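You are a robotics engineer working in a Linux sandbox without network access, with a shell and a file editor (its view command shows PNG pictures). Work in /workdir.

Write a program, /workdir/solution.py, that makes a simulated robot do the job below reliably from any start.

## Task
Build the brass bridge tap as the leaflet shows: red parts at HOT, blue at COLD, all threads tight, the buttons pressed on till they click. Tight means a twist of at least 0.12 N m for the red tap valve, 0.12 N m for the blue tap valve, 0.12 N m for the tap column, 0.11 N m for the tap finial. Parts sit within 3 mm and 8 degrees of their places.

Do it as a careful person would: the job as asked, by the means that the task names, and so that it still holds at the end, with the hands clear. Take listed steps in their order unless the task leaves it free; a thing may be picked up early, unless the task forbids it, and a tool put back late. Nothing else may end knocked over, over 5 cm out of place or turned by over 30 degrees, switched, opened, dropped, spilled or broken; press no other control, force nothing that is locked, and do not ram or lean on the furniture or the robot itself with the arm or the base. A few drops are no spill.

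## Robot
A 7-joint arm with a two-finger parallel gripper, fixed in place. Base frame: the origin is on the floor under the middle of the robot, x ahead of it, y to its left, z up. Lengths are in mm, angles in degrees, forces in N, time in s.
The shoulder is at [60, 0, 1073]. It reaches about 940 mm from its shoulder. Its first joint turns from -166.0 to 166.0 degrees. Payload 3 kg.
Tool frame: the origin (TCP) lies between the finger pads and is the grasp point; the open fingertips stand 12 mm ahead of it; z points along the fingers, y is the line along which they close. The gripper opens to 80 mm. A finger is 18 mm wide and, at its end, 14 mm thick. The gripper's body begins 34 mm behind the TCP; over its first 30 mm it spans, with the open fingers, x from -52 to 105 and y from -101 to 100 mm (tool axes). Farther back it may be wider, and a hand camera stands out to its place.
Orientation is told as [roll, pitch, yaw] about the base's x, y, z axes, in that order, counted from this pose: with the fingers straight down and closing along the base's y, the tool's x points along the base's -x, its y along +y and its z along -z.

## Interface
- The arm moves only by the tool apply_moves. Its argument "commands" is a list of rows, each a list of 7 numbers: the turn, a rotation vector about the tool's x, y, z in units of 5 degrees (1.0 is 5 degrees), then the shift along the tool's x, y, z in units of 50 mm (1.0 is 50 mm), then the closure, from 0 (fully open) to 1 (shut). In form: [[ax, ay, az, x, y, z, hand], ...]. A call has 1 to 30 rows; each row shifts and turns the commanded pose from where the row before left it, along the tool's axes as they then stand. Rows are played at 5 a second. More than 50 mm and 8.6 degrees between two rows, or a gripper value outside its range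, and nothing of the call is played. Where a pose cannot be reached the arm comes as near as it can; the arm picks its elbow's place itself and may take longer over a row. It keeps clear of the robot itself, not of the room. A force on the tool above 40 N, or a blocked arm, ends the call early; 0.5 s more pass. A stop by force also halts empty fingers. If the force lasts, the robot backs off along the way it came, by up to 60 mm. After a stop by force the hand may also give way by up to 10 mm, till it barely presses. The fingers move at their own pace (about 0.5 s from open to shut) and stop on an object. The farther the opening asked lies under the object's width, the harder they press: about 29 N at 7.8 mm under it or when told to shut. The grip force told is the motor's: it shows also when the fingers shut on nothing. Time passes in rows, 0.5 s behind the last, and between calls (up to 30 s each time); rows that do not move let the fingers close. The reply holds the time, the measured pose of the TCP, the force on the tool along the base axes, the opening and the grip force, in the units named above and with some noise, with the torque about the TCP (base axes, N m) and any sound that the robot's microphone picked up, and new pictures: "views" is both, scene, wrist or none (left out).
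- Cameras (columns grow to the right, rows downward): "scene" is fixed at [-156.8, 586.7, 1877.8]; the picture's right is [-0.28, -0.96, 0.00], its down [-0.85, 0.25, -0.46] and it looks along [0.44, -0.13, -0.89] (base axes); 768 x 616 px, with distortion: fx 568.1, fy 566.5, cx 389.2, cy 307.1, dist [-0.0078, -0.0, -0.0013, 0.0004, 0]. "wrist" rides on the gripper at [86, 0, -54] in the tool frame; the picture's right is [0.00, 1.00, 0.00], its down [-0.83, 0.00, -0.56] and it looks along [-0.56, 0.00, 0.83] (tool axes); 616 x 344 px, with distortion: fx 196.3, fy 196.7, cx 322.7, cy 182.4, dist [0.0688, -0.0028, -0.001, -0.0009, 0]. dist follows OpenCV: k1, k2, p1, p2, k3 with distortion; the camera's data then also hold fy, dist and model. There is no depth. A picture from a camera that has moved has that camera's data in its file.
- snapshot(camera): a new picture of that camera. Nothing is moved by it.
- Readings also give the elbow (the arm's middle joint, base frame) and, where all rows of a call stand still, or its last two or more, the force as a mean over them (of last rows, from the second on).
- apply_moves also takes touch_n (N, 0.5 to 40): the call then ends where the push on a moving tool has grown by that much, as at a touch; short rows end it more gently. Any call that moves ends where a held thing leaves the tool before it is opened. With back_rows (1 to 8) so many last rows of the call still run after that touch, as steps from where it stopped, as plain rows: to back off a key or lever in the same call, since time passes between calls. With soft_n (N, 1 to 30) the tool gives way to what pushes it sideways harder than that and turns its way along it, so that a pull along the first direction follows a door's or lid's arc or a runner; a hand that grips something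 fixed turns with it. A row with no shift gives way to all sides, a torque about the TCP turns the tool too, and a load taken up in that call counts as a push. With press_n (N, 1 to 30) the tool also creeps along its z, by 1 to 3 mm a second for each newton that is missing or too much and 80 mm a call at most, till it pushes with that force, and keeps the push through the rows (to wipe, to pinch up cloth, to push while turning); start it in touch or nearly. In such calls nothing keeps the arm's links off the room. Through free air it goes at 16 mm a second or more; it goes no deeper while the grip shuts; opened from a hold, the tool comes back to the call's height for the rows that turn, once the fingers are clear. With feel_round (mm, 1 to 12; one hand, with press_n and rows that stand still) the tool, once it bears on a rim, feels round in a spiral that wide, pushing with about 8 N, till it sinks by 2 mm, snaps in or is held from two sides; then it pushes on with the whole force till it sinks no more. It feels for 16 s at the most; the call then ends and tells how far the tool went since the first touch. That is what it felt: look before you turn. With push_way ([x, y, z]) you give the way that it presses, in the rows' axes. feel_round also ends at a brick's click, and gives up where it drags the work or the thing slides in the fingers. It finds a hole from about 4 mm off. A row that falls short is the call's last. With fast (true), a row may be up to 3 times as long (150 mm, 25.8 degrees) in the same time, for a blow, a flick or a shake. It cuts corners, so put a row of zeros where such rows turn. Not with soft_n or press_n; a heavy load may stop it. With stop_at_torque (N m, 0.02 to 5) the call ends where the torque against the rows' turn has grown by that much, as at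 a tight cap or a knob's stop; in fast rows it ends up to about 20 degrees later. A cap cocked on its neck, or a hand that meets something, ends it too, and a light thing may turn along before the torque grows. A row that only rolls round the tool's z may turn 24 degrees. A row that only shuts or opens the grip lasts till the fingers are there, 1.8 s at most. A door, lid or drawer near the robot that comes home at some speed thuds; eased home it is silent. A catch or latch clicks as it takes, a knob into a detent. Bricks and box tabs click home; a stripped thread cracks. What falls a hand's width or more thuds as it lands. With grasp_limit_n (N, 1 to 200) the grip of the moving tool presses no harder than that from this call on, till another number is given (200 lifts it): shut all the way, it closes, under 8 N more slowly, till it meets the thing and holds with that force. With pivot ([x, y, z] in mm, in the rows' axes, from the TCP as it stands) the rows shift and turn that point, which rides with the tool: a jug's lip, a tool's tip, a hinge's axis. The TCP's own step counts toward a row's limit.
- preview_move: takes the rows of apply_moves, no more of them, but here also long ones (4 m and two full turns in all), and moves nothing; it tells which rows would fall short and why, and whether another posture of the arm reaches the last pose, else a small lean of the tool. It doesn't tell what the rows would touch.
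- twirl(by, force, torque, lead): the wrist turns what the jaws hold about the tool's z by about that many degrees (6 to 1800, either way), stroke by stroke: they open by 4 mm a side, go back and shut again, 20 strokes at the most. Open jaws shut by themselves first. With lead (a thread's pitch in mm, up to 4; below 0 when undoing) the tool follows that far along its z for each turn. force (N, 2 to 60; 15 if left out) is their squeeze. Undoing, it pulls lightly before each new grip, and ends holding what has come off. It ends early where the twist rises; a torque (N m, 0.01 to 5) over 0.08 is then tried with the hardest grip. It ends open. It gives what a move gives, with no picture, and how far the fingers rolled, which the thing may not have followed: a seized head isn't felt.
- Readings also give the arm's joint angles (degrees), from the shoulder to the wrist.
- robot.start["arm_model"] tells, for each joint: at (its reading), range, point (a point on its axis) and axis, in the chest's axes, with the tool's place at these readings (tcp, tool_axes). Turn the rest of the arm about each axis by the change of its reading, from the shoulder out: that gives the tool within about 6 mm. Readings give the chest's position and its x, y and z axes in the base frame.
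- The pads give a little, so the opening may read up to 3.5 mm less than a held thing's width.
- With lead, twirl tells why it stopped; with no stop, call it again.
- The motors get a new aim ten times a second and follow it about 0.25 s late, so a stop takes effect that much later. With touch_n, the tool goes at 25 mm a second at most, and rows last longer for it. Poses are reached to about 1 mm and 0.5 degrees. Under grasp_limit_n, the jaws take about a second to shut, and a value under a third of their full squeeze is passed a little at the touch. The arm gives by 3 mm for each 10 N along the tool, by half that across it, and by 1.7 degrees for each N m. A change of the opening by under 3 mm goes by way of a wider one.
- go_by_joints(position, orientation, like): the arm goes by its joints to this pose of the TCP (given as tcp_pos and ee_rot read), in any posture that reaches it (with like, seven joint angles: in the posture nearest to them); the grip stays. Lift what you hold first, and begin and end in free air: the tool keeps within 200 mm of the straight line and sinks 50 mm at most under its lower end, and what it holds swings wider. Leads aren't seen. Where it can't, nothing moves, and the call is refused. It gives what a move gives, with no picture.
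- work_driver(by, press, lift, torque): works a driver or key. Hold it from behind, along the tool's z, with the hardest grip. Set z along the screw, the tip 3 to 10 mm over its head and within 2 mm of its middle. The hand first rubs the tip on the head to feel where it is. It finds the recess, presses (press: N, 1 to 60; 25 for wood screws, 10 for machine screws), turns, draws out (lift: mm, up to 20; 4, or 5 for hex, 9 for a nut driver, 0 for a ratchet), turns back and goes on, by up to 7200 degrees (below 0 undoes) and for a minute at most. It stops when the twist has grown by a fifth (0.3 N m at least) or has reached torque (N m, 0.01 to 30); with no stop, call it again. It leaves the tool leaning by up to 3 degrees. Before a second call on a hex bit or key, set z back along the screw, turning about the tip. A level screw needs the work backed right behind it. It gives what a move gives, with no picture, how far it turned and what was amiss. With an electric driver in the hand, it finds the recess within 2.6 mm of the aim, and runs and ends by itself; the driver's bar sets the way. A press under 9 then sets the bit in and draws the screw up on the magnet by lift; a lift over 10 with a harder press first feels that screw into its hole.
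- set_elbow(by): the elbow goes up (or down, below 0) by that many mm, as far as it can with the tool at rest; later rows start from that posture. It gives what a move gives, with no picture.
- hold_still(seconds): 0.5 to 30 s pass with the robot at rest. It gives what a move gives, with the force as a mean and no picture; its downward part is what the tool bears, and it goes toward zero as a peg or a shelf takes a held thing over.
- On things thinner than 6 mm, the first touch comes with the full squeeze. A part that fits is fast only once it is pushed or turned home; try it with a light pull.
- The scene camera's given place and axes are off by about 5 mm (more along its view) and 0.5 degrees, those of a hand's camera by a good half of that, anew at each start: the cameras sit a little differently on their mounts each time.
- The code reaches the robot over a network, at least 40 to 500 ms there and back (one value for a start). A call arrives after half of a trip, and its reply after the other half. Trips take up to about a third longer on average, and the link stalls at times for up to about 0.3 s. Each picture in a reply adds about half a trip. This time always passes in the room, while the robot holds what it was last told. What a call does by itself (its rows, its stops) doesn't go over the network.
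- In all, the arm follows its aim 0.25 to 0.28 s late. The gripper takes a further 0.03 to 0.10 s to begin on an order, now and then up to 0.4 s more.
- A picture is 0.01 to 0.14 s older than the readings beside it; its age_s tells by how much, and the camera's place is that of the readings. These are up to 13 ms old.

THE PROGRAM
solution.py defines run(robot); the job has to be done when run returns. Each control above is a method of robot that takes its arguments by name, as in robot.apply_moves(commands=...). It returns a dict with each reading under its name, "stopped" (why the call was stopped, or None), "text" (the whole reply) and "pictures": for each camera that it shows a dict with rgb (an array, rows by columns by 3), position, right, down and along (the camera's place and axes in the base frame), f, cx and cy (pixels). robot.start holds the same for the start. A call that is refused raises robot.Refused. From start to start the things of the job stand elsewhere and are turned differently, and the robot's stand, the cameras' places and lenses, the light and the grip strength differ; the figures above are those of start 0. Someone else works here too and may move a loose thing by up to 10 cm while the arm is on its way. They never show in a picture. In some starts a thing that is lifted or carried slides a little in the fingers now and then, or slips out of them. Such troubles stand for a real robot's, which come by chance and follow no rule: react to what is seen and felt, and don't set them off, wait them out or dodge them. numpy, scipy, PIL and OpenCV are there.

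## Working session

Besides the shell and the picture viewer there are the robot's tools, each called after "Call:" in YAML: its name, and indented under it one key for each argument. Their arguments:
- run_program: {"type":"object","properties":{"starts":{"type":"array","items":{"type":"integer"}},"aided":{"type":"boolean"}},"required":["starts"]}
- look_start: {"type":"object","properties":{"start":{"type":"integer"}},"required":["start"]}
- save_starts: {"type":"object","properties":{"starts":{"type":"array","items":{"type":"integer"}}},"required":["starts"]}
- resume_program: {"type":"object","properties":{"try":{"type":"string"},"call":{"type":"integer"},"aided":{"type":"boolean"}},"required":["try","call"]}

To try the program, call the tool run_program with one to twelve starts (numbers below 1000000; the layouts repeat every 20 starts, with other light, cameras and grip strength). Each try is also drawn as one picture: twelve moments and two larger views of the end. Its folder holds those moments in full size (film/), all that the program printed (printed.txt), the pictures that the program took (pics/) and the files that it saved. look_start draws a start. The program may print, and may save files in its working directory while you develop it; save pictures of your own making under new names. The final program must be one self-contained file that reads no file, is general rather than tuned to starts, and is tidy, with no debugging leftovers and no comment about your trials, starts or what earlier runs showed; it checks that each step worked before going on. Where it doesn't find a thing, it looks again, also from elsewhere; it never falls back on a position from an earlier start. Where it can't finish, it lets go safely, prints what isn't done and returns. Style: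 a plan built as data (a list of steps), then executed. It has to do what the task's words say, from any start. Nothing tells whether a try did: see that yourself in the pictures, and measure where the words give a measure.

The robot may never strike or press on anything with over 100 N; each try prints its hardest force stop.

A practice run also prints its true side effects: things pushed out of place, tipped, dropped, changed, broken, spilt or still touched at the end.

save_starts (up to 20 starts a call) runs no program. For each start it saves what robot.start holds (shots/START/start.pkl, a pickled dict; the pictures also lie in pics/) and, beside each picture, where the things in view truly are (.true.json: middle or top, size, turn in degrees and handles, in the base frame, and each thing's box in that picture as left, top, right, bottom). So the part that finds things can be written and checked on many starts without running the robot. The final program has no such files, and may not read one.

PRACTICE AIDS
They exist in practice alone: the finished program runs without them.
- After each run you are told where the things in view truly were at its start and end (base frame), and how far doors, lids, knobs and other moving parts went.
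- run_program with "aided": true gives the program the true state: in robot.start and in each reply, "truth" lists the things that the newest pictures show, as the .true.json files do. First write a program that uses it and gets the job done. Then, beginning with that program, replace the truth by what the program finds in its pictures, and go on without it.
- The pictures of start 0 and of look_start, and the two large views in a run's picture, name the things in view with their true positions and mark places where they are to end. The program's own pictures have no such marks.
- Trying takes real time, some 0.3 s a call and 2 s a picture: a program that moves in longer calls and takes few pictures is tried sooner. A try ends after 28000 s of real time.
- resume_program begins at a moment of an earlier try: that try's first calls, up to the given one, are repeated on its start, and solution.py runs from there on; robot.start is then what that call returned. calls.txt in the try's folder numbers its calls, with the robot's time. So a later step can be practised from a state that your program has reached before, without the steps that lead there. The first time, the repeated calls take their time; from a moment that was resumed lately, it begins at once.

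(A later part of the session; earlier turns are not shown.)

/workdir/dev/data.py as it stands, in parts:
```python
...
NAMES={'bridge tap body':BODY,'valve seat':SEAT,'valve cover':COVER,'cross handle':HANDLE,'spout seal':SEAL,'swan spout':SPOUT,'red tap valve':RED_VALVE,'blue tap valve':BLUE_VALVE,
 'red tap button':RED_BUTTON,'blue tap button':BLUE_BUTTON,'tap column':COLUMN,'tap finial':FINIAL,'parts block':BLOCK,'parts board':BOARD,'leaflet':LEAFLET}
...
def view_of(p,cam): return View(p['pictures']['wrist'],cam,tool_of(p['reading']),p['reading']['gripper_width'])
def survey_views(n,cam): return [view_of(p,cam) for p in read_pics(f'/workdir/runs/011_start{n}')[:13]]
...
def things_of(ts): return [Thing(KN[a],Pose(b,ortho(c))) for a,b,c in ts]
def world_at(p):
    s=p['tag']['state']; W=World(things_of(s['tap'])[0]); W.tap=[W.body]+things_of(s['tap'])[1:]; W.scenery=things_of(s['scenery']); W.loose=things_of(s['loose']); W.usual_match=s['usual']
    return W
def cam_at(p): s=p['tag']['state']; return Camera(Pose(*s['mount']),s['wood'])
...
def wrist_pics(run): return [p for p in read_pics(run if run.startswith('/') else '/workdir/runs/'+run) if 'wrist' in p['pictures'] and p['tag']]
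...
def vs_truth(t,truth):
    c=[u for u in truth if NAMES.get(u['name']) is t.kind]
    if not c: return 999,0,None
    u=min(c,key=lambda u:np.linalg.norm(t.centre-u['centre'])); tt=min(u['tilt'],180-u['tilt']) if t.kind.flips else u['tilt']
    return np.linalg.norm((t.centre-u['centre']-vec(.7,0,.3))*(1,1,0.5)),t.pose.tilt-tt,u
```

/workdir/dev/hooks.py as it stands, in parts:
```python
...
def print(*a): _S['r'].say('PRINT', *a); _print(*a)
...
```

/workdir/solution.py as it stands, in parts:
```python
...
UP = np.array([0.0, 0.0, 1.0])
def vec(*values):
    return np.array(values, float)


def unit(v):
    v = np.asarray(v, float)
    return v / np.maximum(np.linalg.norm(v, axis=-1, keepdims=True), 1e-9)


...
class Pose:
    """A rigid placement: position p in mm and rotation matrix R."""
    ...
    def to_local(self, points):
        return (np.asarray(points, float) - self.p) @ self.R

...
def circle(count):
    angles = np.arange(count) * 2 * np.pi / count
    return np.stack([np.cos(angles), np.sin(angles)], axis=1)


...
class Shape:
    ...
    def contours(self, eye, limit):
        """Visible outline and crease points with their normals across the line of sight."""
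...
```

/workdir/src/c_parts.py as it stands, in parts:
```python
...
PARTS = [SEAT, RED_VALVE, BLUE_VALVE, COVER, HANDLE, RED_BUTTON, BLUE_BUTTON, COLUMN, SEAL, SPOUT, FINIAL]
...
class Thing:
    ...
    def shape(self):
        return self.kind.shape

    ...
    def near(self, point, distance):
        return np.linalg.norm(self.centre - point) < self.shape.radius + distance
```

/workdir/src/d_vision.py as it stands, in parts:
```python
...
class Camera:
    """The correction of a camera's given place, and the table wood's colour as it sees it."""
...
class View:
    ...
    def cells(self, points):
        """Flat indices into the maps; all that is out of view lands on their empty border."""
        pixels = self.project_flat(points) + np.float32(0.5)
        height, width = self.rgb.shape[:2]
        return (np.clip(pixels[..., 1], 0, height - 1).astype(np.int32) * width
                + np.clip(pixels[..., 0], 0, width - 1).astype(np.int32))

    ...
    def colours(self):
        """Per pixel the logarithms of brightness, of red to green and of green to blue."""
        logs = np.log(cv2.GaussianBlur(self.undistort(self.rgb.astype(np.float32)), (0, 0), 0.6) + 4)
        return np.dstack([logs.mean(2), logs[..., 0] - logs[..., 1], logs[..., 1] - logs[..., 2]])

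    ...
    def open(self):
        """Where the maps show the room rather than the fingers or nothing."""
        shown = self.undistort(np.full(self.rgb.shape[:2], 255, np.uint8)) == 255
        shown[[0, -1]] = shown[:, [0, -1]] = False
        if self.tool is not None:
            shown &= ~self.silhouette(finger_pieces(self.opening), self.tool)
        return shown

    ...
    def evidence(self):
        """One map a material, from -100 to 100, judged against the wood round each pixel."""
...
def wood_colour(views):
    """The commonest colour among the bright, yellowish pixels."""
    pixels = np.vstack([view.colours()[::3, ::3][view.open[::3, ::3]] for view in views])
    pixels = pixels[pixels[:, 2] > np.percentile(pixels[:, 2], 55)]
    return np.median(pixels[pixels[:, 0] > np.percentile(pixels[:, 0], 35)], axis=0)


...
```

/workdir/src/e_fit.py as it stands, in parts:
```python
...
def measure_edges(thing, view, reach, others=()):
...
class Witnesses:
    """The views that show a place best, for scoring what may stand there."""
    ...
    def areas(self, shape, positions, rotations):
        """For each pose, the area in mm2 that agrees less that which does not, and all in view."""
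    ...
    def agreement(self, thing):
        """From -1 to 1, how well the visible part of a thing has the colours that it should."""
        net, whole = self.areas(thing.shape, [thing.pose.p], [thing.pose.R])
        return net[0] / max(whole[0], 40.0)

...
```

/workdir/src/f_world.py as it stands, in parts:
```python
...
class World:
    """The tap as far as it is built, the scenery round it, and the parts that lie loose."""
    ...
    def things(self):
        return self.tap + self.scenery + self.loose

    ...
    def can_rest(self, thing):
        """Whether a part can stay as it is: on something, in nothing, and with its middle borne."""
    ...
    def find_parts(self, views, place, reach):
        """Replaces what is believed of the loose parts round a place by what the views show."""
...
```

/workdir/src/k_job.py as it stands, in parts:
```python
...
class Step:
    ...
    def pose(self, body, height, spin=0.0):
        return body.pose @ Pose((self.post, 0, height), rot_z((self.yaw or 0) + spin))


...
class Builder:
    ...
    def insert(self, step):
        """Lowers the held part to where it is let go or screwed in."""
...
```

```bash
cd /workdir && cat src/j_survey.py src/k_job.py; cat dev/hooks.py dev/build.py dev/ed.py dev/tr.sh
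```

```text
# ---------------------------------------------------------------- the first look round

USUAL_TABLE_HEIGHT = 900.0


def spot_tap(arm):
    """The body's rough place from the fixed camera, with the arm drawn aside if it hides it."""
    kinematics = arm.kinematics
    grid = Grid(kinematics.shoulder, 900, 5.0)
    sightings = []
    for bearing in (0, 45, -45):
        sightings.append(spot_body([arm.overview()], grid, USUAL_TABLE_HEIGHT))
        if sightings[-1][0] > 0.22:
            break
        aside = kinematics.shoulder + 330 * level(bearing) + 200 * UP
        arm.go(Pose(aside, kinematics.facing(aside, 0)))
    return Thing(BODY, max(sightings, key=lambda sighting: sighting[0])[1])


def locate_tap(world, views):
    """The body's pose to a few mm, from the sweep's pictures."""
    body = world.body
    grid = Grid(body.pose.p, 300, 4.0)
    sightings = [spot_body(views, grid, world.floor + rise) for rise in range(-60, 61, 20)]
    pose = face_labels(max(sightings, key=lambda sighting: sighting[0])[1], views)
    body.pose = Witnesses(views, pose.at(60), most=7).climb(BODY.shape, pose, -np.inf, 1.6, 9, UPRIGHT)[1]
    fit_edges([body], views, SLIDE_AND_SPIN, (5, 4, 3, 3))


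def feel_height(hand):
    """Sets the body's height by touching the middle post with the shut fingers."""
    arm, body = hand.arm, hand.world.body
    poses = [Pose(body.pose.at(RIM_HEIGHT + FINGERTIP + 28), tool_axes(body.pose.yaw + side)) for side in (-90, 90)]
    poses = cheapest_first(poses, hand.planner.efforts(arm.pose, poses))
    above = hand.planner.first_reachable(poses, lambda pose: [pose], hand.planner.relief()) or poses[0]
    arm.width = 0.0
    hand.travel(above)
    if arm.go(above.moved(-45 * UP), pace=3, touch_n=3):
        raise Setback("the tap body was not under the fingers")
    arm.play([], rest=6, press_n=3)
    body.pose = Pose((*body.pose.p[:2], arm.pose.p[2] - FINGERTIP - RIM_HEIGHT), body.pose.R)
    arm.go(above, pace=15)


def circle_tap(hand):
    """Close pictures of the body from four sides."""
    kinematics, planner = hand.arm.kinematics, hand.planner
    place, relief = hand.world.body.pose.at(RIM_HEIGHT), planner.relief()
    poses = []
    for twist in (170, 90, 0, -80):
        axes = [kinematics.facing(place, twist, outward) for outward in (0, 10, 20, 30)]
        options = [Pose(place - R @ (CAMERA_PLACE + distance * unit(vec(-0.4, 0, 0.9))), R)
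                   for distance in (195, 230, 270) for R in axes]
        options = [pose for pose in planner.in_free_air(options, relief) if pose.p[2] > place[2] + 75]
        poses.append(planner.first_reachable(options, lambda pose: [pose], relief))
    return [hand.look_from(pose) for pose in poses if pose]


def calibrate(world, camera, far_views, near_views):
    """Fits the body and the camera's mount together; tells how well they then match the pictures."""
    fit_edges([world.body], far_views, SLIDE_AND_SPIN, (5, 4, 3, 3))
    fit_edges([world.body], far_views, SLIDE_AND_SPIN, (4, 3, 3), camera=camera)
    reaches = [6, 5, 4, 4] + [3] * 6 + [2] * 6 + [1.5] * 4
    return fit_edges([world.body], far_views + near_views, SLIDE_AND_SPIN, reaches, camera=camera)


def survey(arm):
    """Finds the tap, trues up the hand camera on it and maps the table; gives the hand for that world."""
    arm.camera = Camera()
    world = World(spot_tap(arm))
    hand = Hand(arm, world)
    arm.go(arm.pose.moved(max(world.floor + 285 - arm.pose.p[2], 0) * UP))
    views = hand.sweep()
    arm.camera.wood = wood_colour(views)
    locate_tap(world, views)
    world.find_scenery(views, arm.kinematics.shoulder)
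    close_views = circle_tap(hand)
    fit_edges([world.body], close_views, SLIDE_AND_SPIN, (6, 4, 3))
    feel_height(hand)
    for view in views:
        view.forget()
    world.usual_match = calibrate(world, arm.camera, views, close_views)
    if world.usual_match < 0.2:
        raise Setback("the pictures of the tap body do not agree")
    views += close_views
    world.find_scenery(views, arm.kinematics.shoulder)
    world.find_parts(views, world.body.pose.p, TABLE_REACH)
    world.find_peg(views)
    world.find_bare_spots(views)
    return hand
# ---------------------------------------------------------------- the job

TWIST = 0.2
STROKE = 140
HOT, MIDDLE, COLD = -POST_SPACING, 0.0, POST_SPACING


@dataclass(eq=False)
class Step:
    """A part and its post, with the heights of its foot over the table.

    The part first meets the tap at entry, is carried down to release, and ends at home.
    It is screwed in if it has a thread's lead, and has a yaw if that matters.
    """
    kind: Kind
    post: float
    entry: float
    release: float
    home: float
    lead: float = 0.0
    yaw: float = None
    clicks: bool = False

    def __str__(self):
        place = {HOT: "HOT", MIDDLE: "the middle post", COLD: "COLD"}[self.post]
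        return f"{self.kind.name} at {place}"

    @property
    def spins(self):
        """The turns about the post with which the part is right."""
        return np.arange(0, 360, 15 if self.yaw is None else self.kind.period)

    def pose(self, body, height, spin=0.0):
        return body.pose @ Pose((self.post, 0, height), rot_z((self.yaw or 0) + spin))


PLAN = [
    Step(SEAT, HOT, 90, 86, 68),
    Step(SEAT, COLD, 90, 86, 68),
    Step(RED_VALVE, HOT, 90, 88, 82.3, lead=2.0),
    Step(BLUE_VALVE, COLD, 90, 88, 82.3, lead=2.0),
    Step(COVER, HOT, 140, 90, 90),
    Step(COVER, COLD, 140, 90, 90),
    Step(HANDLE, HOT, 140, 117, 117, yaw=0),
    Step(HANDLE, COLD, 140, 117, 117, yaw=0),
    Step(RED_BUTTON, HOT, 140, 133, 133, clicks=True),
    Step(BLUE_BUTTON, COLD, 140, 133, 133, clicks=True),
    Step(COLUMN, MIDDLE, 90, 88, 82.3, lead=2.0),
    Step(SEAL, MIDDLE, 210, 168, 145.3),
    Step(SPOUT, MIDDLE, 210, 154, 154, yaw=-90),
    Step(SEAL, MIDDLE, 210, 190.4, 190.4),
    Step(FINIAL, MIDDLE, 210, 208, 200, lead=1.0),
]


class Builder:
    """Carries out the steps of a plan one by one."""

    def __init__(self, hand, plan):
        self.hand, self.arm, self.world, self.planner = hand, hand.arm, hand.world, hand.planner
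        self.plan = plan
        self.placed = {}
        self.shifts = Counter()

    def carry_out(self, step):
        for attempt in range(7, -1, -1):
            try:
                if self.hand.held:
                    self.hand.put_down(self.coming())
                if step not in self.placed:
                    self.make_room(step)
                    self.fetch(step)
                    self.insert(step)
                self.finish(step)
                return
            except Setback as setback:
                print(f"{step}: {setback}")
                if not attempt:
                    raise

    # Getting hold of a part

    def coming(self, until=None):
        """The parts that the plan will add before a step, or in all, in their places."""
        steps = self.plan[:self.plan.index(until)] if until else self.plan
        return [Thing(step.kind, step.pose(self.world.body, step.home)) for step in steps if step not in self.placed]

    def in_the_way(self, thing, step):
        """Whether the hand would hit a loose part while it works at a post."""
        palm = step.pose(self.world.body, step.home).to_world(step.kind.held_at) + 28 * UP
        offsets = thing.surface - palm
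        near = np.linalg.norm(offsets[:, :2], axis=1) < HAND_REACH + 10
        return thing.kind is not step.kind and np.any(near & (offsets[:, 2] > 0))

    def gets_shut_in(self, thing):
        """Whether the growing tap would keep the hand from a loose part."""
        coming = self.coming([step for step in self.plan if step.kind is thing.kind][-1])
        if not coming or not thing.near(self.world.body.centre, 250):
            return False
        grasp = self.planner.fitting_grasp(thing, self.arm.pose, self.planner.relief(self.world.loose, coming))
        return not grasp

    def make_room(self, step):
        for _ in range(6):
            awkward = [thing for thing in self.world.loose if self.in_the_way(thing, step)
                       or self.shifts[thing.kind] < 2 * thing.kind.count and self.gets_shut_in(thing)]
            if not awkward:
                return
            self.shifts[awkward[0].kind] += 1
            self.shift(awkward[0])

    def fitting_grasp(self, step, thing):
        places = [step.pose(self.world.body, height) for height in (step.entry + 22, step.release)]
        return self.planner.fitting_grasp(thing, self.arm.pose, self.planner.relief([thing]),
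                                          places if len(step.spins) == 1 else ())

    def fetch(self, step):
        """Takes a part in the grasp for fitting it, first setting it down better if need be."""
        hand = self.hand
        for attempt in range(6):
            if not any(thing.kind is step.kind for thing in self.world.loose):
                hand.search(step.kind)
            options = [(thing, self.fitting_grasp(step, thing)) for thing in self.world.loose if thing.kind is step.kind]
            if not options:
                raise Setback(f"no {step.kind.name} is to be seen")
            thing, grasp = min(options, key=lambda option: (option[1].cost if option[1] else 20) - 20 * option[0].match)
            thing = hand.inspect(thing, grasp and thing.pose @ grasp.tool)
            if thing:
                grasp = self.fitting_grasp(step, thing)
                if grasp:
                    return hand.pick(thing, grasp)
                self.shift(thing, inspected=True)
        raise Setback(f"the {step.kind.name} cannot be got hold of")

    def shift(self, thing, inspected=False, depth=0):
        """Sets a part down upright on a free spot, or else a neighbour that keeps the hand from it."""
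        hand, planner = self.hand, self.planner
        thing = thing if inspected else hand.inspect(thing)
        if thing is None:
            return

        def grasp_without(*things):
            relief = planner.relief([thing, *things])
            return (planner.fitting_grasp(thing, self.arm.pose, relief)
                    or planner.shifting_grasp(thing, self.arm.pose, relief))
        grasp = grasp_without()
        if grasp:
            hand.pick(thing, grasp)
            return hand.put_down(self.coming())
        neighbours = [other for other in self.world.loose if other is not thing and other.near(thing.centre, 110)]
        neighbours.sort(key=lambda other: cKDTree(other.surface).query(thing.centre)[0])
        for count, neighbour in enumerate(neighbours[:3] if depth < 2 else [], 1):
            if grasp_without(*neighbours[:count]):
                return self.shift(neighbour, depth=depth + 1)
        raise Setback(f"there is no way to grasp the {thing.kind.name}")

    # Bringing it onto its post

    def tool_for(self, step, height, spin):
        return step.pose(self.world.body, height, spin) @ self.hand.held.pose.inverse()

    def foot_height(self):
        return (self.arm.pose @ self.hand.held.pose).p[2] - self.world.floor

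    def choose_spin(self, step):
        """The held part's turn on its post that suits the arm and keeps the hand clear."""
        planner, relief = self.planner, self.planner.relief()
        lowest = [self.tool_for(step, step.release, spin) for spin in step.spins]
        spins = step.spins[relief.clearance(lowest, HAND_POINTS, 5) > 0]
        costs = planner.efforts(self.arm.pose, [self.tool_for(step, step.entry, spin) for spin in spins])

        def poses(spin):
            stroke = [self.tool_for(step, step.release, spin - angle) for angle in range(0, STROKE + 1, 35)]
            return [self.tool_for(step, step.entry + 22, spin), *stroke[:None if step.lead else 1]]
        spin = planner.first_reachable(cheapest_first(spins, costs), poses, relief)
        if spin is None:
            raise Setback("the arm cannot bring the part to its post like this")
        return spin

    def aim(self, step):
        """Holds the part just over its post, by a fresh look at both; gives its spin."""
        hand, arm = self.hand, self.arm
        for _ in range(4):
            spin = self.choose_spin(step)
            hover = self.tool_for(step, step.entry + 22, spin)
            hand.travel(hover, rest=1)
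            view = arm.look()
            hand.measure_held(view)
            if not self.world.track_tap([view], [Thing(step.kind, arm.pose @ hand.held.pose)]):
                hand.find_tap()
                continue
            better = self.tool_for(step, step.entry + 22, spin)
            if np.linalg.norm(better.p - hover.p) < 6 and better.angle_to(hover) < 6:
                over = self.tool_for(step, step.entry + 4, spin)
                hand.check(arm.go(over, pace=6, touch_n=4))
                arm.settle(over)
                return spin
        raise Setback("the part cannot be lined up with its post")

    def insert(self, step):
        """Lowers the held part to where it is let go or screwed in."""
        hand, arm = self.hand, self.arm
        deep_enough = step.entry - 0.7 if step.lead else step.release + 2
        for attempt in range(3):
            spin = self.aim(step)
            arm.go(self.tool_for(step, step.release - 1.5, spin), pace=2 if step.lead else 3,
                   touch_n=4 if step.lead else 10)
            hand.check()
            if self.foot_height() > deep_enough and (attempt or self.foot_height() < step.entry - 6):
                arm.play([], rest=10, press_n=5, feel_round=3)
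                hand.check()
            if self.foot_height() < deep_enough:
                break
            hand.check(arm.go(arm.pose.moved((step.entry + 8 - self.foot_height()) * UP), pace=4))
        else:
            raise Setback(f"the {step.kind.name} does not go onto its post")
        self.placed[step] = Thing(step.kind, step.pose(self.world.body, step.home))
        self.world.tap.append(self.placed[step])
        hand.held = None
        if not step.lead:
            arm.grip(arm.opening + 9)

    # Finishing and checking

    def finish(self, step):
        if step.lead:
            self.tighten(step)
        self.arm.go(self.arm.pose.moved(max(step.entry + 30 + self.world.floor - self.arm.pose.p[2], 30) * UP), pace=14, rest=1)
        self.arm.look()

    def tighten(self, step):
        arm = self.arm
        for _ in range(5):
            arm.call("twirl", by=1800, force=15, torque=TWIST, lead=step.lead)
            arm.width = arm.opening
            if "twist" in arm.stopped:
                return
        raise Setback(f"the {step.kind.name} does not get tight")


def run(robot):
    arm = Arm(robot)
    builder = Builder(survey(arm), PLAN)
    for step in PLAN:
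        builder.carry_out(step)


# ================= practice hooks
import sys, time, pickle, json, traceback
sys.path.insert(0, '/workdir/dev')
from logrobot import Logged
_plain_run = run
NAMES = {'bridge tap body': BODY, 'valve seat': SEAT, 'valve cover': COVER, 'cross handle': HANDLE, 'spout seal': SEAL, 'swan spout': SPOUT,
         'red tap valve': RED_VALVE, 'blue tap valve': BLUE_VALVE, 'red tap button': RED_BUTTON, 'blue tap button': BLUE_BUTTON,
         'tap column': COLUMN, 'tap finial': FINIAL}
_S = {}
def _fmt(x): return np.array2string(np.round(np.asarray(x, float), 1), separator=',', suppress_small=True).replace(' ', '')
def _vs_truth(t):
    c = [u for u in (_S['r'].seen or []) if NAMES.get(u['name']) is t.kind]
    s = f"{t.kind.name} c={_fmt(t.centre)} tilt={t.pose.tilt:.0f} m={t.match:.2f}"
    if c:
        u = min(c, key=lambda u: np.linalg.norm(t.centre - u['centre'])); s += f" err={_fmt(t.centre - u['centre'])} truetilt={u['tilt']}"
    return s
def _state():
    h = _S.get('hand')
    if not h: return None
    w = h.world; d = lambda ts: [(t.kind.name, t.pose.p, t.pose.R) for t in ts]
    return dict(n=_S['r'].n, tap=d(w.tap), scenery=d(w.scenery), loose=d(w.loose), held=d([h.held] if h.held else []), usual=w.usual_match,
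                mount=(h.arm.camera.mount.p, h.arm.camera.mount.R), wood=h.arm.camera.wood, width=h.arm.width, held_width=h.held_width)
def _hook(owner, name, after=None, before=None):
    old = owner[name] if isinstance(owner, dict) else getattr(owner, name)
    def new(*a, **k):
        if before: _S['r'].say(f'> {name}', before(*a, **k))
        t0 = time.process_time(); out = old(*a, **k)
        if after: _S['r'].say(f'< {name}', after(out, *a, **k), f'cpu={time.process_time() - t0:.1f}')
        return out
    owner.__setitem__(name, new) if isinstance(owner, dict) else setattr(owner, name, new)
def _held(h): return f"held p={_fmt(h.held.pose.p)} tilt={_fmt(Rotation.from_matrix(swing(-UP, h.held.pose.axis)).as_rotvec(degrees=True))}"
_old_init = Hand.__init__
def _init(s, *a): _old_init(s, *a); _S['hand'] = s
Hand.__init__ = _init
_old_look = Arm.look
def _look(s):
    f = sys._getframe(1); names = []
    while f and len(names) < 4:
        if f.f_code.co_name not in ('new', 'look_from', 'look_round', '<listcomp>'): names.append(f.f_code.co_name)
        f = f.f_back
    _S['r'].tag = dict(by=names, step=_S.get('step'), state=_state()); return _old_look(s)
Arm.look = _look
def _begin(s, step):
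    _S['step'] = PLAN.index(step); return f"======== {_S['step']} {step} t={s.arm.reply['time']} cpu={time.process_time():.0f}"
_hook(Builder, 'carry_out', before=_begin)
_hook(globals(), 'locate_tap', lambda o, w, v: _vs_truth(w.body))
_hook(globals(), 'feel_height', lambda o, h: h.world.floor)
_hook(globals(), 'calibrate', lambda o, w, c, *a: f"{o:.2f} {_vs_truth(w.body)} mount={_fmt(c.mount.p)}")
def _surveyed(h, arm):
    pickle.dump(h.world.bare_spots, open('bare.pkl', 'wb'))
    return f"missing={[k.name for k in h.world.missing()]} spots={len(h.world.bare_spots)}"
_hook(globals(), 'survey', _surveyed)
_hook(Hand, 'inspect', lambda o, *a, **k: o and _vs_truth(o))
_old_review = Hand.review
def _review(s, views, place, reach):
    pickle.dump(dict(n=_S['r'].n, count=len(views), place=place, reach=reach, state=_state()), open('reviews.pkl', 'ab')); _old_review(s, views, place, reach)
Hand.review = _review
_hook(Hand, 'search', before=lambda s, k: k.name)
_hook(Hand, 'find_tap', before=lambda s: '')
_hook(Hand, 'pick', lambda o, s, t, g: f"{_held(s)} w={s.held_width}", lambda s, t, g: f"{t.kind.name} cost={g.cost:.1f} open={g.opening} lean={angle_between((t.pose @ g.tool).axis, -UP):.0f}")
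_hook(Hand, 'measure_held', lambda o, s, *a, **k: _held(s))
_hook(Hand, 'put_down', lambda o, s, *a: _vs_truth(s.world.loose[-1]), lambda s, *a: '')
_hook(World, 'track_tap', lambda o, s, *a, **k: f"{o} p={_fmt(s.body.pose.p)} yaw={s.body.pose.yaw:.2f}")
_hook(Builder, 'shift', before=lambda s, t, *a, **k: t.kind.name)
_hook(Builder, 'foot_height', lambda o, s: f"{o:.1f}")
for _n in EXTRA_HOOKS: _hook(Builder, _n, lambda o, *a, **k: o)
_print = print
def print(*a): _S['r'].say('PRINT', *a); _print(*a)
def run(robot):
    _S['r'] = r = Logged(robot)
    pickle.dump(robot.start, open('start.pkl', 'wb'))
    try:
        _plain_run(r)
    except Exception:
        r.say(traceback.format_exc()); _print(traceback.format_exc()[-600:])
    import resource
    r.say('end cpu', time.process_time(), 'MB', resource.getrusage(resource.RUSAGE_SELF).ru_maxrss // 1024)
import glob, sys
parts=[open(f).read().strip('\n') for f in sorted(glob.glob('/workdir/src/*.py'))]
s='\n\n\n'.join(parts)+'\n'
if len(sys.argv)>1:
    s+="\nEXTRA_HOOKS=[n for n in ('gauge',) if hasattr(Builder,n)]\n"+open('/workdir/dev/hooks.py').read()
    for extra in sys.argv[2:]: s+='\n'+extra+'\n'
compile(s,'solution.py','exec'); open('/workdir/solution.py','w').write(s); print(len(s.split('\n')),'lines')
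def sub(name,old,new,count=1):
    p=f'/workdir/src/{name}.py'; s=open(p).read()
    assert s.count(old)>=1,(name,old[:70]); assert count!=1 or s.count(old)==1,('many',name,old[:70])
    open(p,'w').write(s.replace(old,new))
def swap(name,start,end,new):
    """replaces from the line containing start up to (not including) end"""
    p=f'/workdir/src/{name}.py'; s=open(p).read(); assert s.count(start)==1,(s.count(start),start)
    i=s.index(start); j=s.index(end,i+len(start)) if end else len(s)
    open(p,'w').write(s[:i]+new+s[j:])
#!/bin/bash
# trace summary: tr.sh run [from-step] [to-step] [width]
awk -v a="${2:--1}" -v b="${3:-99}" 'BEGIN{s=-1} /========/{s=$5} s>=a && s<=b' $1/trace.txt | grep -E "^#|twirl|stopped|heard|reach|press" | sed 's/the force on the tool changed by as much as was asked.*got/TOUCH/; s/apply_ comma/n/; s/; the commanded pose is now the measured one//; s/ cpu=0\.[0-9]$//; s/ r=\[[^]]*\]//; s/mean force: \[[^]]*\]//' | cut -c1-${4:-220}
```

```bash
cd /workdir && cat dev/data.py dev/load.py; echo ------; cat tmp/h6.py; echo -----; cat tmp/f8.py; echo ----; cat tmp/h3.py; ls runs; du -sh runs; df -h . | tail -1
```

```text
import sys; sys.path.insert(0,'/workdir/dev')
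from load import *
from logrobot import read_pics
np.set_printoptions(suppress=True,linewidth=200)
NAMES={'bridge tap body':BODY,'valve seat':SEAT,'valve cover':COVER,'cross handle':HANDLE,'spout seal':SEAL,'swan spout':SPOUT,'red tap valve':RED_VALVE,'blue tap valve':BLUE_VALVE,
 'red tap button':RED_BUTTON,'blue tap button':BLUE_BUTTON,'tap column':COLUMN,'tap finial':FINIAL,'parts block':BLOCK,'parts board':BOARD,'leaflet':LEAFLET}
def tool_of(rd): return Pose(rd['tcp_pos'],Rotation.from_euler('xyz',rd['ee_rot'],degrees=True).as_matrix()@DOWNWARD)
def view_of(p,cam): return View(p['pictures']['wrist'],cam,tool_of(p['reading']),p['reading']['gripper_width'])
def survey_views(n,cam): return [view_of(p,cam) for p in read_pics(f'/workdir/runs/011_start{n}')[:13]]
def grid(ims,n):
    ims=list(ims); ims+=[np.zeros_like(ims[0])]*(-len(ims)%n)
    return np.vstack([np.hstack(ims[k:k+n]) for k in range(0,len(ims),n)])
def paint(view):
    col=np.array([(0,200,255),(255,255,255),(90,90,90),(0,0,255),(255,80,0),(120,0,120),(0,90,0)],'f4')
    return np.clip(np.tensordot(np.maximum(view.evidence,0)/100,col,(0,0)),0,255).astype('u1')
def outline(view,things,im=None,col=(0,255,0)):
    im=view.rgb[:,:,::-1].copy() if im is None else im
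    z=im.shape[1]/view.rgb.shape[1]
    for t in things:
        X=t.shape.contours(t.pose.to_local(view.eye),600)[0]
        for q in view.project(t.pose.to_world(X)):
            if abs(q).max()<2000: cv2.circle(im,tuple(((q+0.5)*z-0.5).round().astype(int)),0,col,-1)
    return im
def crop(view,things,centre,w=90,size=250,draw=True):
    d=unit(centre-view.eye); ex=unit(np.cross(d,UP+1e-3)); ey=np.cross(d,ex); D=np.linalg.norm(centre-view.eye)
    a,b=np.meshgrid(*[(np.arange(size)-size/2)*w/size]*2)
    im=cv2.remap(view.rgb,view.project(centre+a[...,None]*ex+b[...,None]*ey).astype('f4'),None,cv2.INTER_CUBIC)[:,:,::-1].copy()
    for t in things if draw else []:
        X=t.pose.to_world(t.shape.contours(t.pose.to_local(view.eye),500)[0])-view.eye
        for q in np.stack([X@ex,X@ey],1)/(X@d)[:,None]*D*size/w+size/2: cv2.circle(im,tuple(q.round().astype(int)),0,(0,255,0),-1)
    return im
KN={k.name:k for k in PARTS+[BODY,LEAFLET,BOARD,BLOCK,PEG]}
def ortho(R): return Rotation.from_matrix(R).as_matrix()
def things_of(ts): return [Thing(KN[a],Pose(b,ortho(c))) for a,b,c in ts]
def world_at(p):
    s=p['tag']['state']; W=World(things_of(s['tap'])[0]); W.tap=[W.body]+things_of(s['tap'])[1:]; W.scenery=things_of(s['scenery']); W.loose=things_of(s['loose']); W.usual_match=s['usual']
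    return W
def cam_at(p): s=p['tag']['state']; return Camera(Pose(*s['mount']),s['wood'])
def held_at(p): h=things_of(p['tag']['state']['held']); return h[0] if h else None
def wrist_pics(run): return [p for p in read_pics(run if run.startswith('/') else '/workdir/runs/'+run) if 'wrist' in p['pictures'] and p['tag']]
def label(im,s): cv2.putText(im,str(s),(2,12),0,0.4,(0,255,255),1); return im
def vs_truth(t,truth):
    c=[u for u in truth if NAMES.get(u['name']) is t.kind]
    if not c: return 999,0,None
    u=min(c,key=lambda u:np.linalg.norm(t.centre-u['centre'])); tt=min(u['tilt'],180-u['tilt']) if t.kind.flips else u['tilt']
    return np.linalg.norm((t.centre-u['centre']-vec(.7,0,.3))*(1,1,0.5)),t.pose.tilt-tt,u
import glob, pickle, json, time, sys
def _load(g, upto='z'):
    for f in sorted(glob.glob('/workdir/src/*.py')):
        if f.split('/')[-1][0] <= upto:
            exec(compile(open(f).read(), f, 'exec'), g)
_load(globals())
def things(i): return json.load(open(f'/workdir/shots/{i}/pics/000_scene.true.json'))['things']
------
import sys; sys.path.insert(0,'/workdir/dev')
from data import *
for run in sys.argv[1:]:
    P=[p for p in wrist_pics(run) if p['tag']['by'][0] in('inspect','search')]
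    ms=[]
    for a,b in zip(P[::2],P[1::2]):
        if a['n']>412: break
        W=world_at(b); cam=cam_at(b); vs=[view_of(p,cam) for p in (a,b)]; truth=a['truth']+b['truth']
        kinds=[NAMES[u['name']] for u in truth if u['name'] in NAMES]
        mid=np.mean([v.eye+v.tool.R@unit(vec(-.45,0,1))*150 for v in vs],0)
        c=[u for u in truth if NAMES.get(u['name']) in PARTS and u['centre'][2]<990]; place=vec(*min(c,key=lambda u:np.linalg.norm(mid-u['centre']))['centre'])
        before=list(W.loose); t0=time.time(); poses={id(t):t.pose for t in before}
        W.find_parts(vs,place,65 if a['tag']['by'][0]=='inspect' else 170)
        s=''
        for t in W.loose:
            if t in before and poses[id(t)] is t.pose: continue
            e,dt,u=vs_truth(t,truth); ms.append(round(float(t.match),2))
            s+=f" {t.kind.name}"+(f"[e={e:.1f} tilt {t.pose.tilt:.0f} d{dt:.0f} m={t.match:.2f}]" if e>1.8 or abs(dt)>3 or t.match<0.3 else '')
        print(a['n'],s,'| gone',[(t.kind.name,round(vs_truth(t,truth)[0])) for t in before if t not in W.loose],round(time.time()-t0,1))
    print(sorted(ms))
-----
import sys; sys.path.insert(0,'/workdir/dev')
from data import *
cal=pickle.load(open('tmp/cal2.pkl','rb'))
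KN={k.name:k for k in (BODY,LEAFLET,BOARD,BLOCK)}
out={}
for n in map(int,sys.argv[1:]):
    cam=Camera(Pose(*cal[n]['mount'])); vs=survey_views(n,cam); cam.wood=wood_colour(vs)
    F=[Thing(KN[t[0]],Pose(*t[1:])) for t in cal[n]['things']]
    W=World(F[0]); W.scenery=F[1:]
    t0=time.time()
    W.find_parts(vs,F[0].pose.p,650); W.find_peg(vs)
    T=[t for t in things(n%20) if NAMES.get(t['name']) in PARTS]
    print(n,len(T),len(W.loose),[k.name for k in W.missing()],round(time.time()-t0,1),'peg',W.scenery[-1].pose.p.round())
    s=''
    for t in W.loose:
        c=[u for u in T if NAMES[u['name']] is t.kind]
        if not c: s+=f' {t.kind.name}:?'; continue
        u=min(c,key=lambda u:np.linalg.norm(t.centre-u['centre'])); e=t.centre-u['centre']
        dt=t.pose.tilt-(min(u['tilt'],180-u['tilt']) if t.kind.flips else u['tilt'])
        if np.linalg.norm(e)>(2.5 if t.kind is not SPOUT else 6) or abs(dt)>3 or u['tilt']>12: s+=f" {t.kind.name}:{e.round()},{t.pose.tilt:.0f}/{u['tilt']}"
    print('   ',s)
    pickle.dump([(t.kind.name,t.pose.p,t.pose.R) for t in W.things],open(f'tmp/world{n}.pkl','wb'))
----
import sys; sys.path.insert(0,'/workdir/dev')
from data import *
run=sys.argv[1]; ns=list(map(int,sys.argv[2].split(','))); ims=[]
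for p in wrist_pics(run):
    if p['n'] in ns:
        v=view_of(p,cam_at(p)); W=world_at(p)
        ims+= [label(outline(v,W.things),f"{p['n']} {p['tag']['by']}"),paint(v)]
cv2.imwrite('tmp/a.png',grid(ims,2 if len(ims)<8 else 4))
002_start0
003_start18
004_start12
004_start13
004_start15
004_start18
004_start5
004_start6
005_start18
006_start18
007_start18
008_start18
008_start38
009_start38
010_start38
011_start20
011_start21
011_start23
011_start24
011_start25
011_start26
011_start27
011_start28
011_start30
011_start31
012_start29
012_start38
773M	runs
/dev/vda        252G  2.3G   79G   3% /
```

```bash
cd /workdir && cat > tmp/i1.py <<'EOF'
import sys; sys.path.insert(0,'/workdir/dev')
from data import *
rows=[]
old=World.settle
cur={}
def feats(W,t,views):
    w=Witnesses(views,t.centre); net,whole=w.areas(t.shape,[t.pose.p],[t.pose.R])
    E=[measure_edges(t,v,1.5,[o for o in W.things if o.near(t.centre,150)]) for v in w.views]
    per=[0 if e is None else float(np.sum(e.strength*np.exp(-e.offset**2))) for e in E]
    tot=[len(t.shape.contours(t.pose.to_local(v.eye),int(np.clip(t.shape.radius*9,200,700)))[0]) for v in w.views]
    per=sorted(np.array(per)/np.array(tot))[::-1]+[0,0]
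    col=t.kind.colours[0]; sur=0
    for v,wt in zip(w.views,w.weights):
        d=unit(t.centre-v.eye); ex=unit(np.cross(d,UP+1e-3)); ey=np.cross(d,ex)
        ring=t.centre+(circle(24)*(t.shape.radius+5))@np.array([ex,ey])
        sur+=wt*np.mean(v.evidence[col].ravel()[v.cells(ring)]>0)
    ags=sorted(Witnesses([v],t.centre).agreement(t) for v in w.views)[::-1]+[0,0]
    return dict(net=net[0],ag=net[0]/max(whole[0],40),p1=per[0],p2=per[1],sur=sur,rest=W.can_rest(t),a2=ags[1],d=np.linalg.norm(w.views[0].eye-t.centre) if w.views else 0)
def settle(W,t,views):
    m=old(W,t,views); e,dt,u=vs_truth(t,cur['truth'])
    rows.append(dict(src=cur['src'],kind=t.kind.name,e=e,dt=dt,tilt=t.pose.tilt,m=m,**feats(W,t,views))); return m
World.settle=settle
if sys.argv[1]=='s':
    cal=pickle.load(open('tmp/cal2.pkl','rb'))
    for n in cal:
        cam=Camera(Pose(*cal[n]['mount'])); vs=survey_views(n,cam); cam.wood=wood_colour(vs)
        F=things_of(cal[n]['things']); W=World(F[0]); W.scenery=F[1:]
        cur.update(src=f's{n}',truth=things(n%20)); W.find_parts(vs,F[0].pose.p,650)
else:
  for run in ['012_start38','012_start29']:
    P=[p for p in wrist_pics(run) if p['tag']['by'][0] in('inspect','search')]
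    for a,b in zip(P[::2],P[1::2]):
        if a['n']>412: break
        W=world_at(b); cam=cam_at(b); vs=[view_of(p,cam) for p in (a,b)]; truth=a['truth']+b['truth']
        mid=np.mean([v.eye+v.tool.R@unit(vec(-.45,0,1))*150 for v in vs],0)
        c=[u for u in truth if NAMES.get(u['name']) in PARTS and u['centre'][2]<990]; place=vec(*min(c,key=lambda u:np.linalg.norm(mid-u['centre']))['centre'])
        cur.update(src=f"{run[-2:]}:{a['n']}",truth=truth); W.find_parts(vs,place,65 if a['tag']['by'][0]=='inspect' else 170)
pickle.dump(rows,open(f'tmp/rows_{sys.argv[1]}.pkl','wb'))
EOF
(python tmp/i1.py s & python tmp/i1.py c; wait) 2>&1 | tail -5
cat > tmp/i2.py <<'EOF'
import pickle, numpy as np
R=pickle.load(open('tmp/rows_s.pkl','rb'))+pickle.load(open('tmp/rows_c.pkl','rb'))
f=lambda r:' '.join(f"{k}={v:.2f}" if isinstance(v,(float,np.floating)) and abs(v)<3 else f"{k}={v:.0f}" if not isinstance(v,str) else v for k,v in r.items())
G=[r for r in R if r['e']>12]; T=[r for r in R if r['e']<=12]
print(len(G),len(T))
for r in G: print(f(r))
for k in ('net','ag','p1','p2','sur','a2','m'): print(k,np.percentile([r[k] for r in T],[0,1,3,10,50,90,97,100]).round(2))
print()
for r in T:
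    if r['p2']<0.15 or r['a2']<0.3 or r['sur']>0.3 or not r['rest'] and r['kind']!='spout': print(f(r))
EOF
python tmp/i2.py
```

```text
34 191
s20 spout e=565 dt=5 tilt=9 m=0.21 net=525 ag=0.27 p1=0.21 p2=0.06 sur=0.01 rest=0 a2=0.15 d=420
s21 spout e=694 dt=6 tilt=9 m=0.14 net=2106 ag=0.85 p1=0.15 p2=0 sur=0.00 rest=0 a2=0 d=572
s21 spout e=744 dt=7 tilt=10 m=0.19 net=1954 ag=0.79 p1=0.20 p2=0 sur=0.04 rest=0 a2=0 d=619
s21 seat e=475 dt=0.00 tilt=0.00 m=0.12 net=167 ag=0.91 p1=0.10 p2=0.10 sur=0.13 rest=1 a2=0.86 d=462
s21 seat e=476 dt=0.00 tilt=0.00 m=0.13 net=160 ag=0.90 p1=0.14 p2=0.09 sur=0.10 rest=1 a2=0.83 d=461
s25 seat e=284 dt=83 tilt=83 m=0.30 net=199 ag=0.95 p1=0.16 p2=0 sur=0.08 rest=1 a2=0 d=365
s25 red valve e=112 dt=127 tilt=127 m=0.24 net=155 ag=0.77 p1=0.09 p2=0.05 sur=0.00 rest=0 a2=0.91 d=354
s25 blue valve e=305 dt=127 tilt=127 m=0.24 net=155 ag=0.77 p1=0.09 p2=0.05 sur=0.00 rest=0 a2=0.91 d=354
s25 finial e=225 dt=0.00 tilt=0.00 m=0.00 net=2.73 ag=0.04 p1=0.05 p2=0 sur=0.00 rest=1 a2=0 d=496
s25 finial e=226 dt=0.00 tilt=0.00 m=0.00 net=-25 ag=-0.35 p1=0.04 p2=0 sur=0.04 rest=1 a2=0 d=496
38:287 seal e=129 dt=75 tilt=75 m=0.12 net=514 ag=0.97 p1=0.12 p2=0 sur=0.21 rest=1 a2=0 d=150
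38:287 seal e=129 dt=0.00 tilt=0.00 m=0.10 net=460 ag=0.94 p1=0.05 p2=0 sur=0.29 rest=1 a2=0 d=162
29:53 seal e=463 dt=0.00 tilt=0.00 m=0.10 net=266 ag=0.97 p1=0.03 p2=0 sur=0.12 rest=1 a2=0 d=150
29:53 seal e=460 dt=0.00 tilt=0.00 m=0.11 net=270 ag=0.86 p1=0.05 p2=0 sur=0.12 rest=1 a2=0 d=151
29:57 seat e=47 dt=78 tilt=78 m=0.99 net=101 ag=0.42 p1=0.03 p2=0.00 sur=0.12 rest=0 a2=-0.55 d=281
29:57 seal e=443 dt=62 tilt=62 m=0.10 net=83 ag=0.29 p1=0.10 p2=0.06 sur=0.03 rest=0 a2=-0.18 d=107
29:65 seat e=135 dt=0.00 tilt=0.00 m=0.05 net=301 ag=0.99 p1=0.07 p2=0.04 sur=0.70 rest=1 a2=0.99 d=195
29:65 seat e=127 dt=88 tilt=88 m=0.13 net=302 ag=0.99 p1=0.18 p2=0.09 sur=0.48 rest=1 a2=0.98 d=186
29:144 seal e=17 dt=86 tilt=86 m=0.31 net=385 ag=0.85 p1=0.17 p2=0 sur=0.00 rest=0 a2=0 d=158
29:203 handle e=130 dt=0.00 tilt=0.00 m=0.18 net=399 ag=0.43 p1=0.04 p2=0.04 sur=0.10 rest=0 a2=0.34 d=210
29:203 handle e=110 dt=70 tilt=70 m=0.12 net=388 ag=0.45 p1=0.13 p2=0.10 sur=0.11 rest=1 a2=0.43 d=183
29:203 handle e=122 dt=0.00 tilt=0.00 m=0.14 net=398 ag=0.43 p1=0.02 p2=0.02 sur=0.15 rest=0 a2=0.34 d=208
29:203 finial e=396 dt=99 tilt=99 m=0.12 net=506 ag=0.75 p1=0.08 p2=0.05 sur=0.21 rest=0 a2=0.71 d=202
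29:203 finial e=400 dt=99 tilt=99 m=0.10 net=422 ag=0.65 p1=0.07 p2=0.05 sur=0.20 rest=0 a2=0.56 d=202
29:203 finial e=394 dt=96 tilt=96 m=0.13 net=468 ag=0.70 p1=0.09 p2=0.06 sur=0.18 rest=0 a2=0.66 d=201
29:203 finial e=407 dt=89 tilt=89 m=0.11 net=450 ag=0.64 p1=0.13 p2=0.09 sur=0.17 rest=0 a2=0.48 d=195
29:203 finial e=403 dt=114 tilt=114 m=0.16 net=437 ag=0.63 p1=0.14 p2=0.14 sur=0.20 rest=0 a2=0.54 d=193
29:356 seal e=45 dt=54 tilt=54 m=0.23 net=176 ag=0.81 p1=0.12 p2=0 sur=0.00 rest=0 a2=0 d=387
29:356 seal e=43 dt=76 tilt=76 m=0.30 net=145 ag=0.68 p1=0.10 p2=0 sur=0.00 rest=0 a2=0 d=388
29:356 seal e=74 dt=77 tilt=77 m=0.28 net=122 ag=0.82 p1=0.10 p2=0 sur=0.00 rest=0 a2=0 d=356
29:356 seal e=80 dt=72 tilt=72 m=0.27 net=114 ag=0.73 p1=0.04 p2=0 sur=0.00 rest=0 a2=0 d=351
29:356 seal e=78 dt=22 tilt=22 m=0.33 net=161 ag=0.88 p1=0.11 p2=0 sur=0.00 rest=0 a2=0 d=326
29:360 seal e=58 dt=10 tilt=10 m=0.33 net=248 ag=0.86 p1=0.25 p2=0 sur=0.00 rest=0 a2=0 d=307
29:364 seal e=38 dt=77 tilt=77 m=0.17 net=152 ag=0.40 p1=0.08 p2=0 sur=0.00 rest=0 a2=0 d=157
net [ 145.71  169.05  178.36  209.47  422.15 1576.42 2499.1  2793.66]
ag [0.28 0.38 0.41 0.52 0.74 0.92 0.96 0.98]
p1 [0.17 0.19 0.24 0.32 0.47 0.62 0.68 0.76]
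p2 [0.   0.06 0.17 0.27 0.43 0.59 0.64 0.71]
sur [0.   0.   0.   0.   0.   0.01 0.04 0.07]
a2 [0.   0.31 0.46 0.56 0.79 0.94 0.97 0.99]
m [0.18 0.19 0.24 0.28 0.43 0.58 0.61 0.67]

s23 cover e=5 dt=153 tilt=180 m=0.21 net=869 ag=0.80 p1=0.28 p2=0.20 sur=0.00 rest=0 a2=0.86 d=339
s28 blue button e=4 dt=0.00 tilt=0.00 m=0.18 net=170 ag=0.41 p1=0.17 p2=0.14 sur=0.00 rest=1 a2=0.46 d=343
38:115 blue valve e=0.33 dt=-1.43 tilt=89 m=0.41 net=580 ag=0.73 p1=0.43 p2=0.36 sur=0.00 rest=0 a2=0.65 d=277
38:115 blue button e=2.06 dt=86 tilt=86 m=0.27 net=160 ag=0.46 p1=0.19 p2=0.07 sur=0.00 rest=1 a2=0.34 d=411
38:155 blue valve e=0.59 dt=1.95 tilt=92 m=0.34 net=645 ag=0.79 p1=0.39 p2=0.29 sur=0.00 rest=0 a2=0.72 d=176
29:57 seat e=0.79 dt=0.00 tilt=0.00 m=0.60 net=231 ag=0.77 p1=0.50 p2=0 sur=0.00 rest=1 a2=0 d=154
29:69 seat e=1.16 dt=0.00 tilt=0.00 m=0.48 net=234 ag=0.83 p1=0.45 p2=0 sur=0.00 rest=1 a2=0 d=192
29:144 seal e=0.80 dt=0.00 tilt=0.00 m=0.67 net=411 ag=0.80 p1=0.62 p2=0.11 sur=0.00 rest=1 a2=0.60 d=178
```

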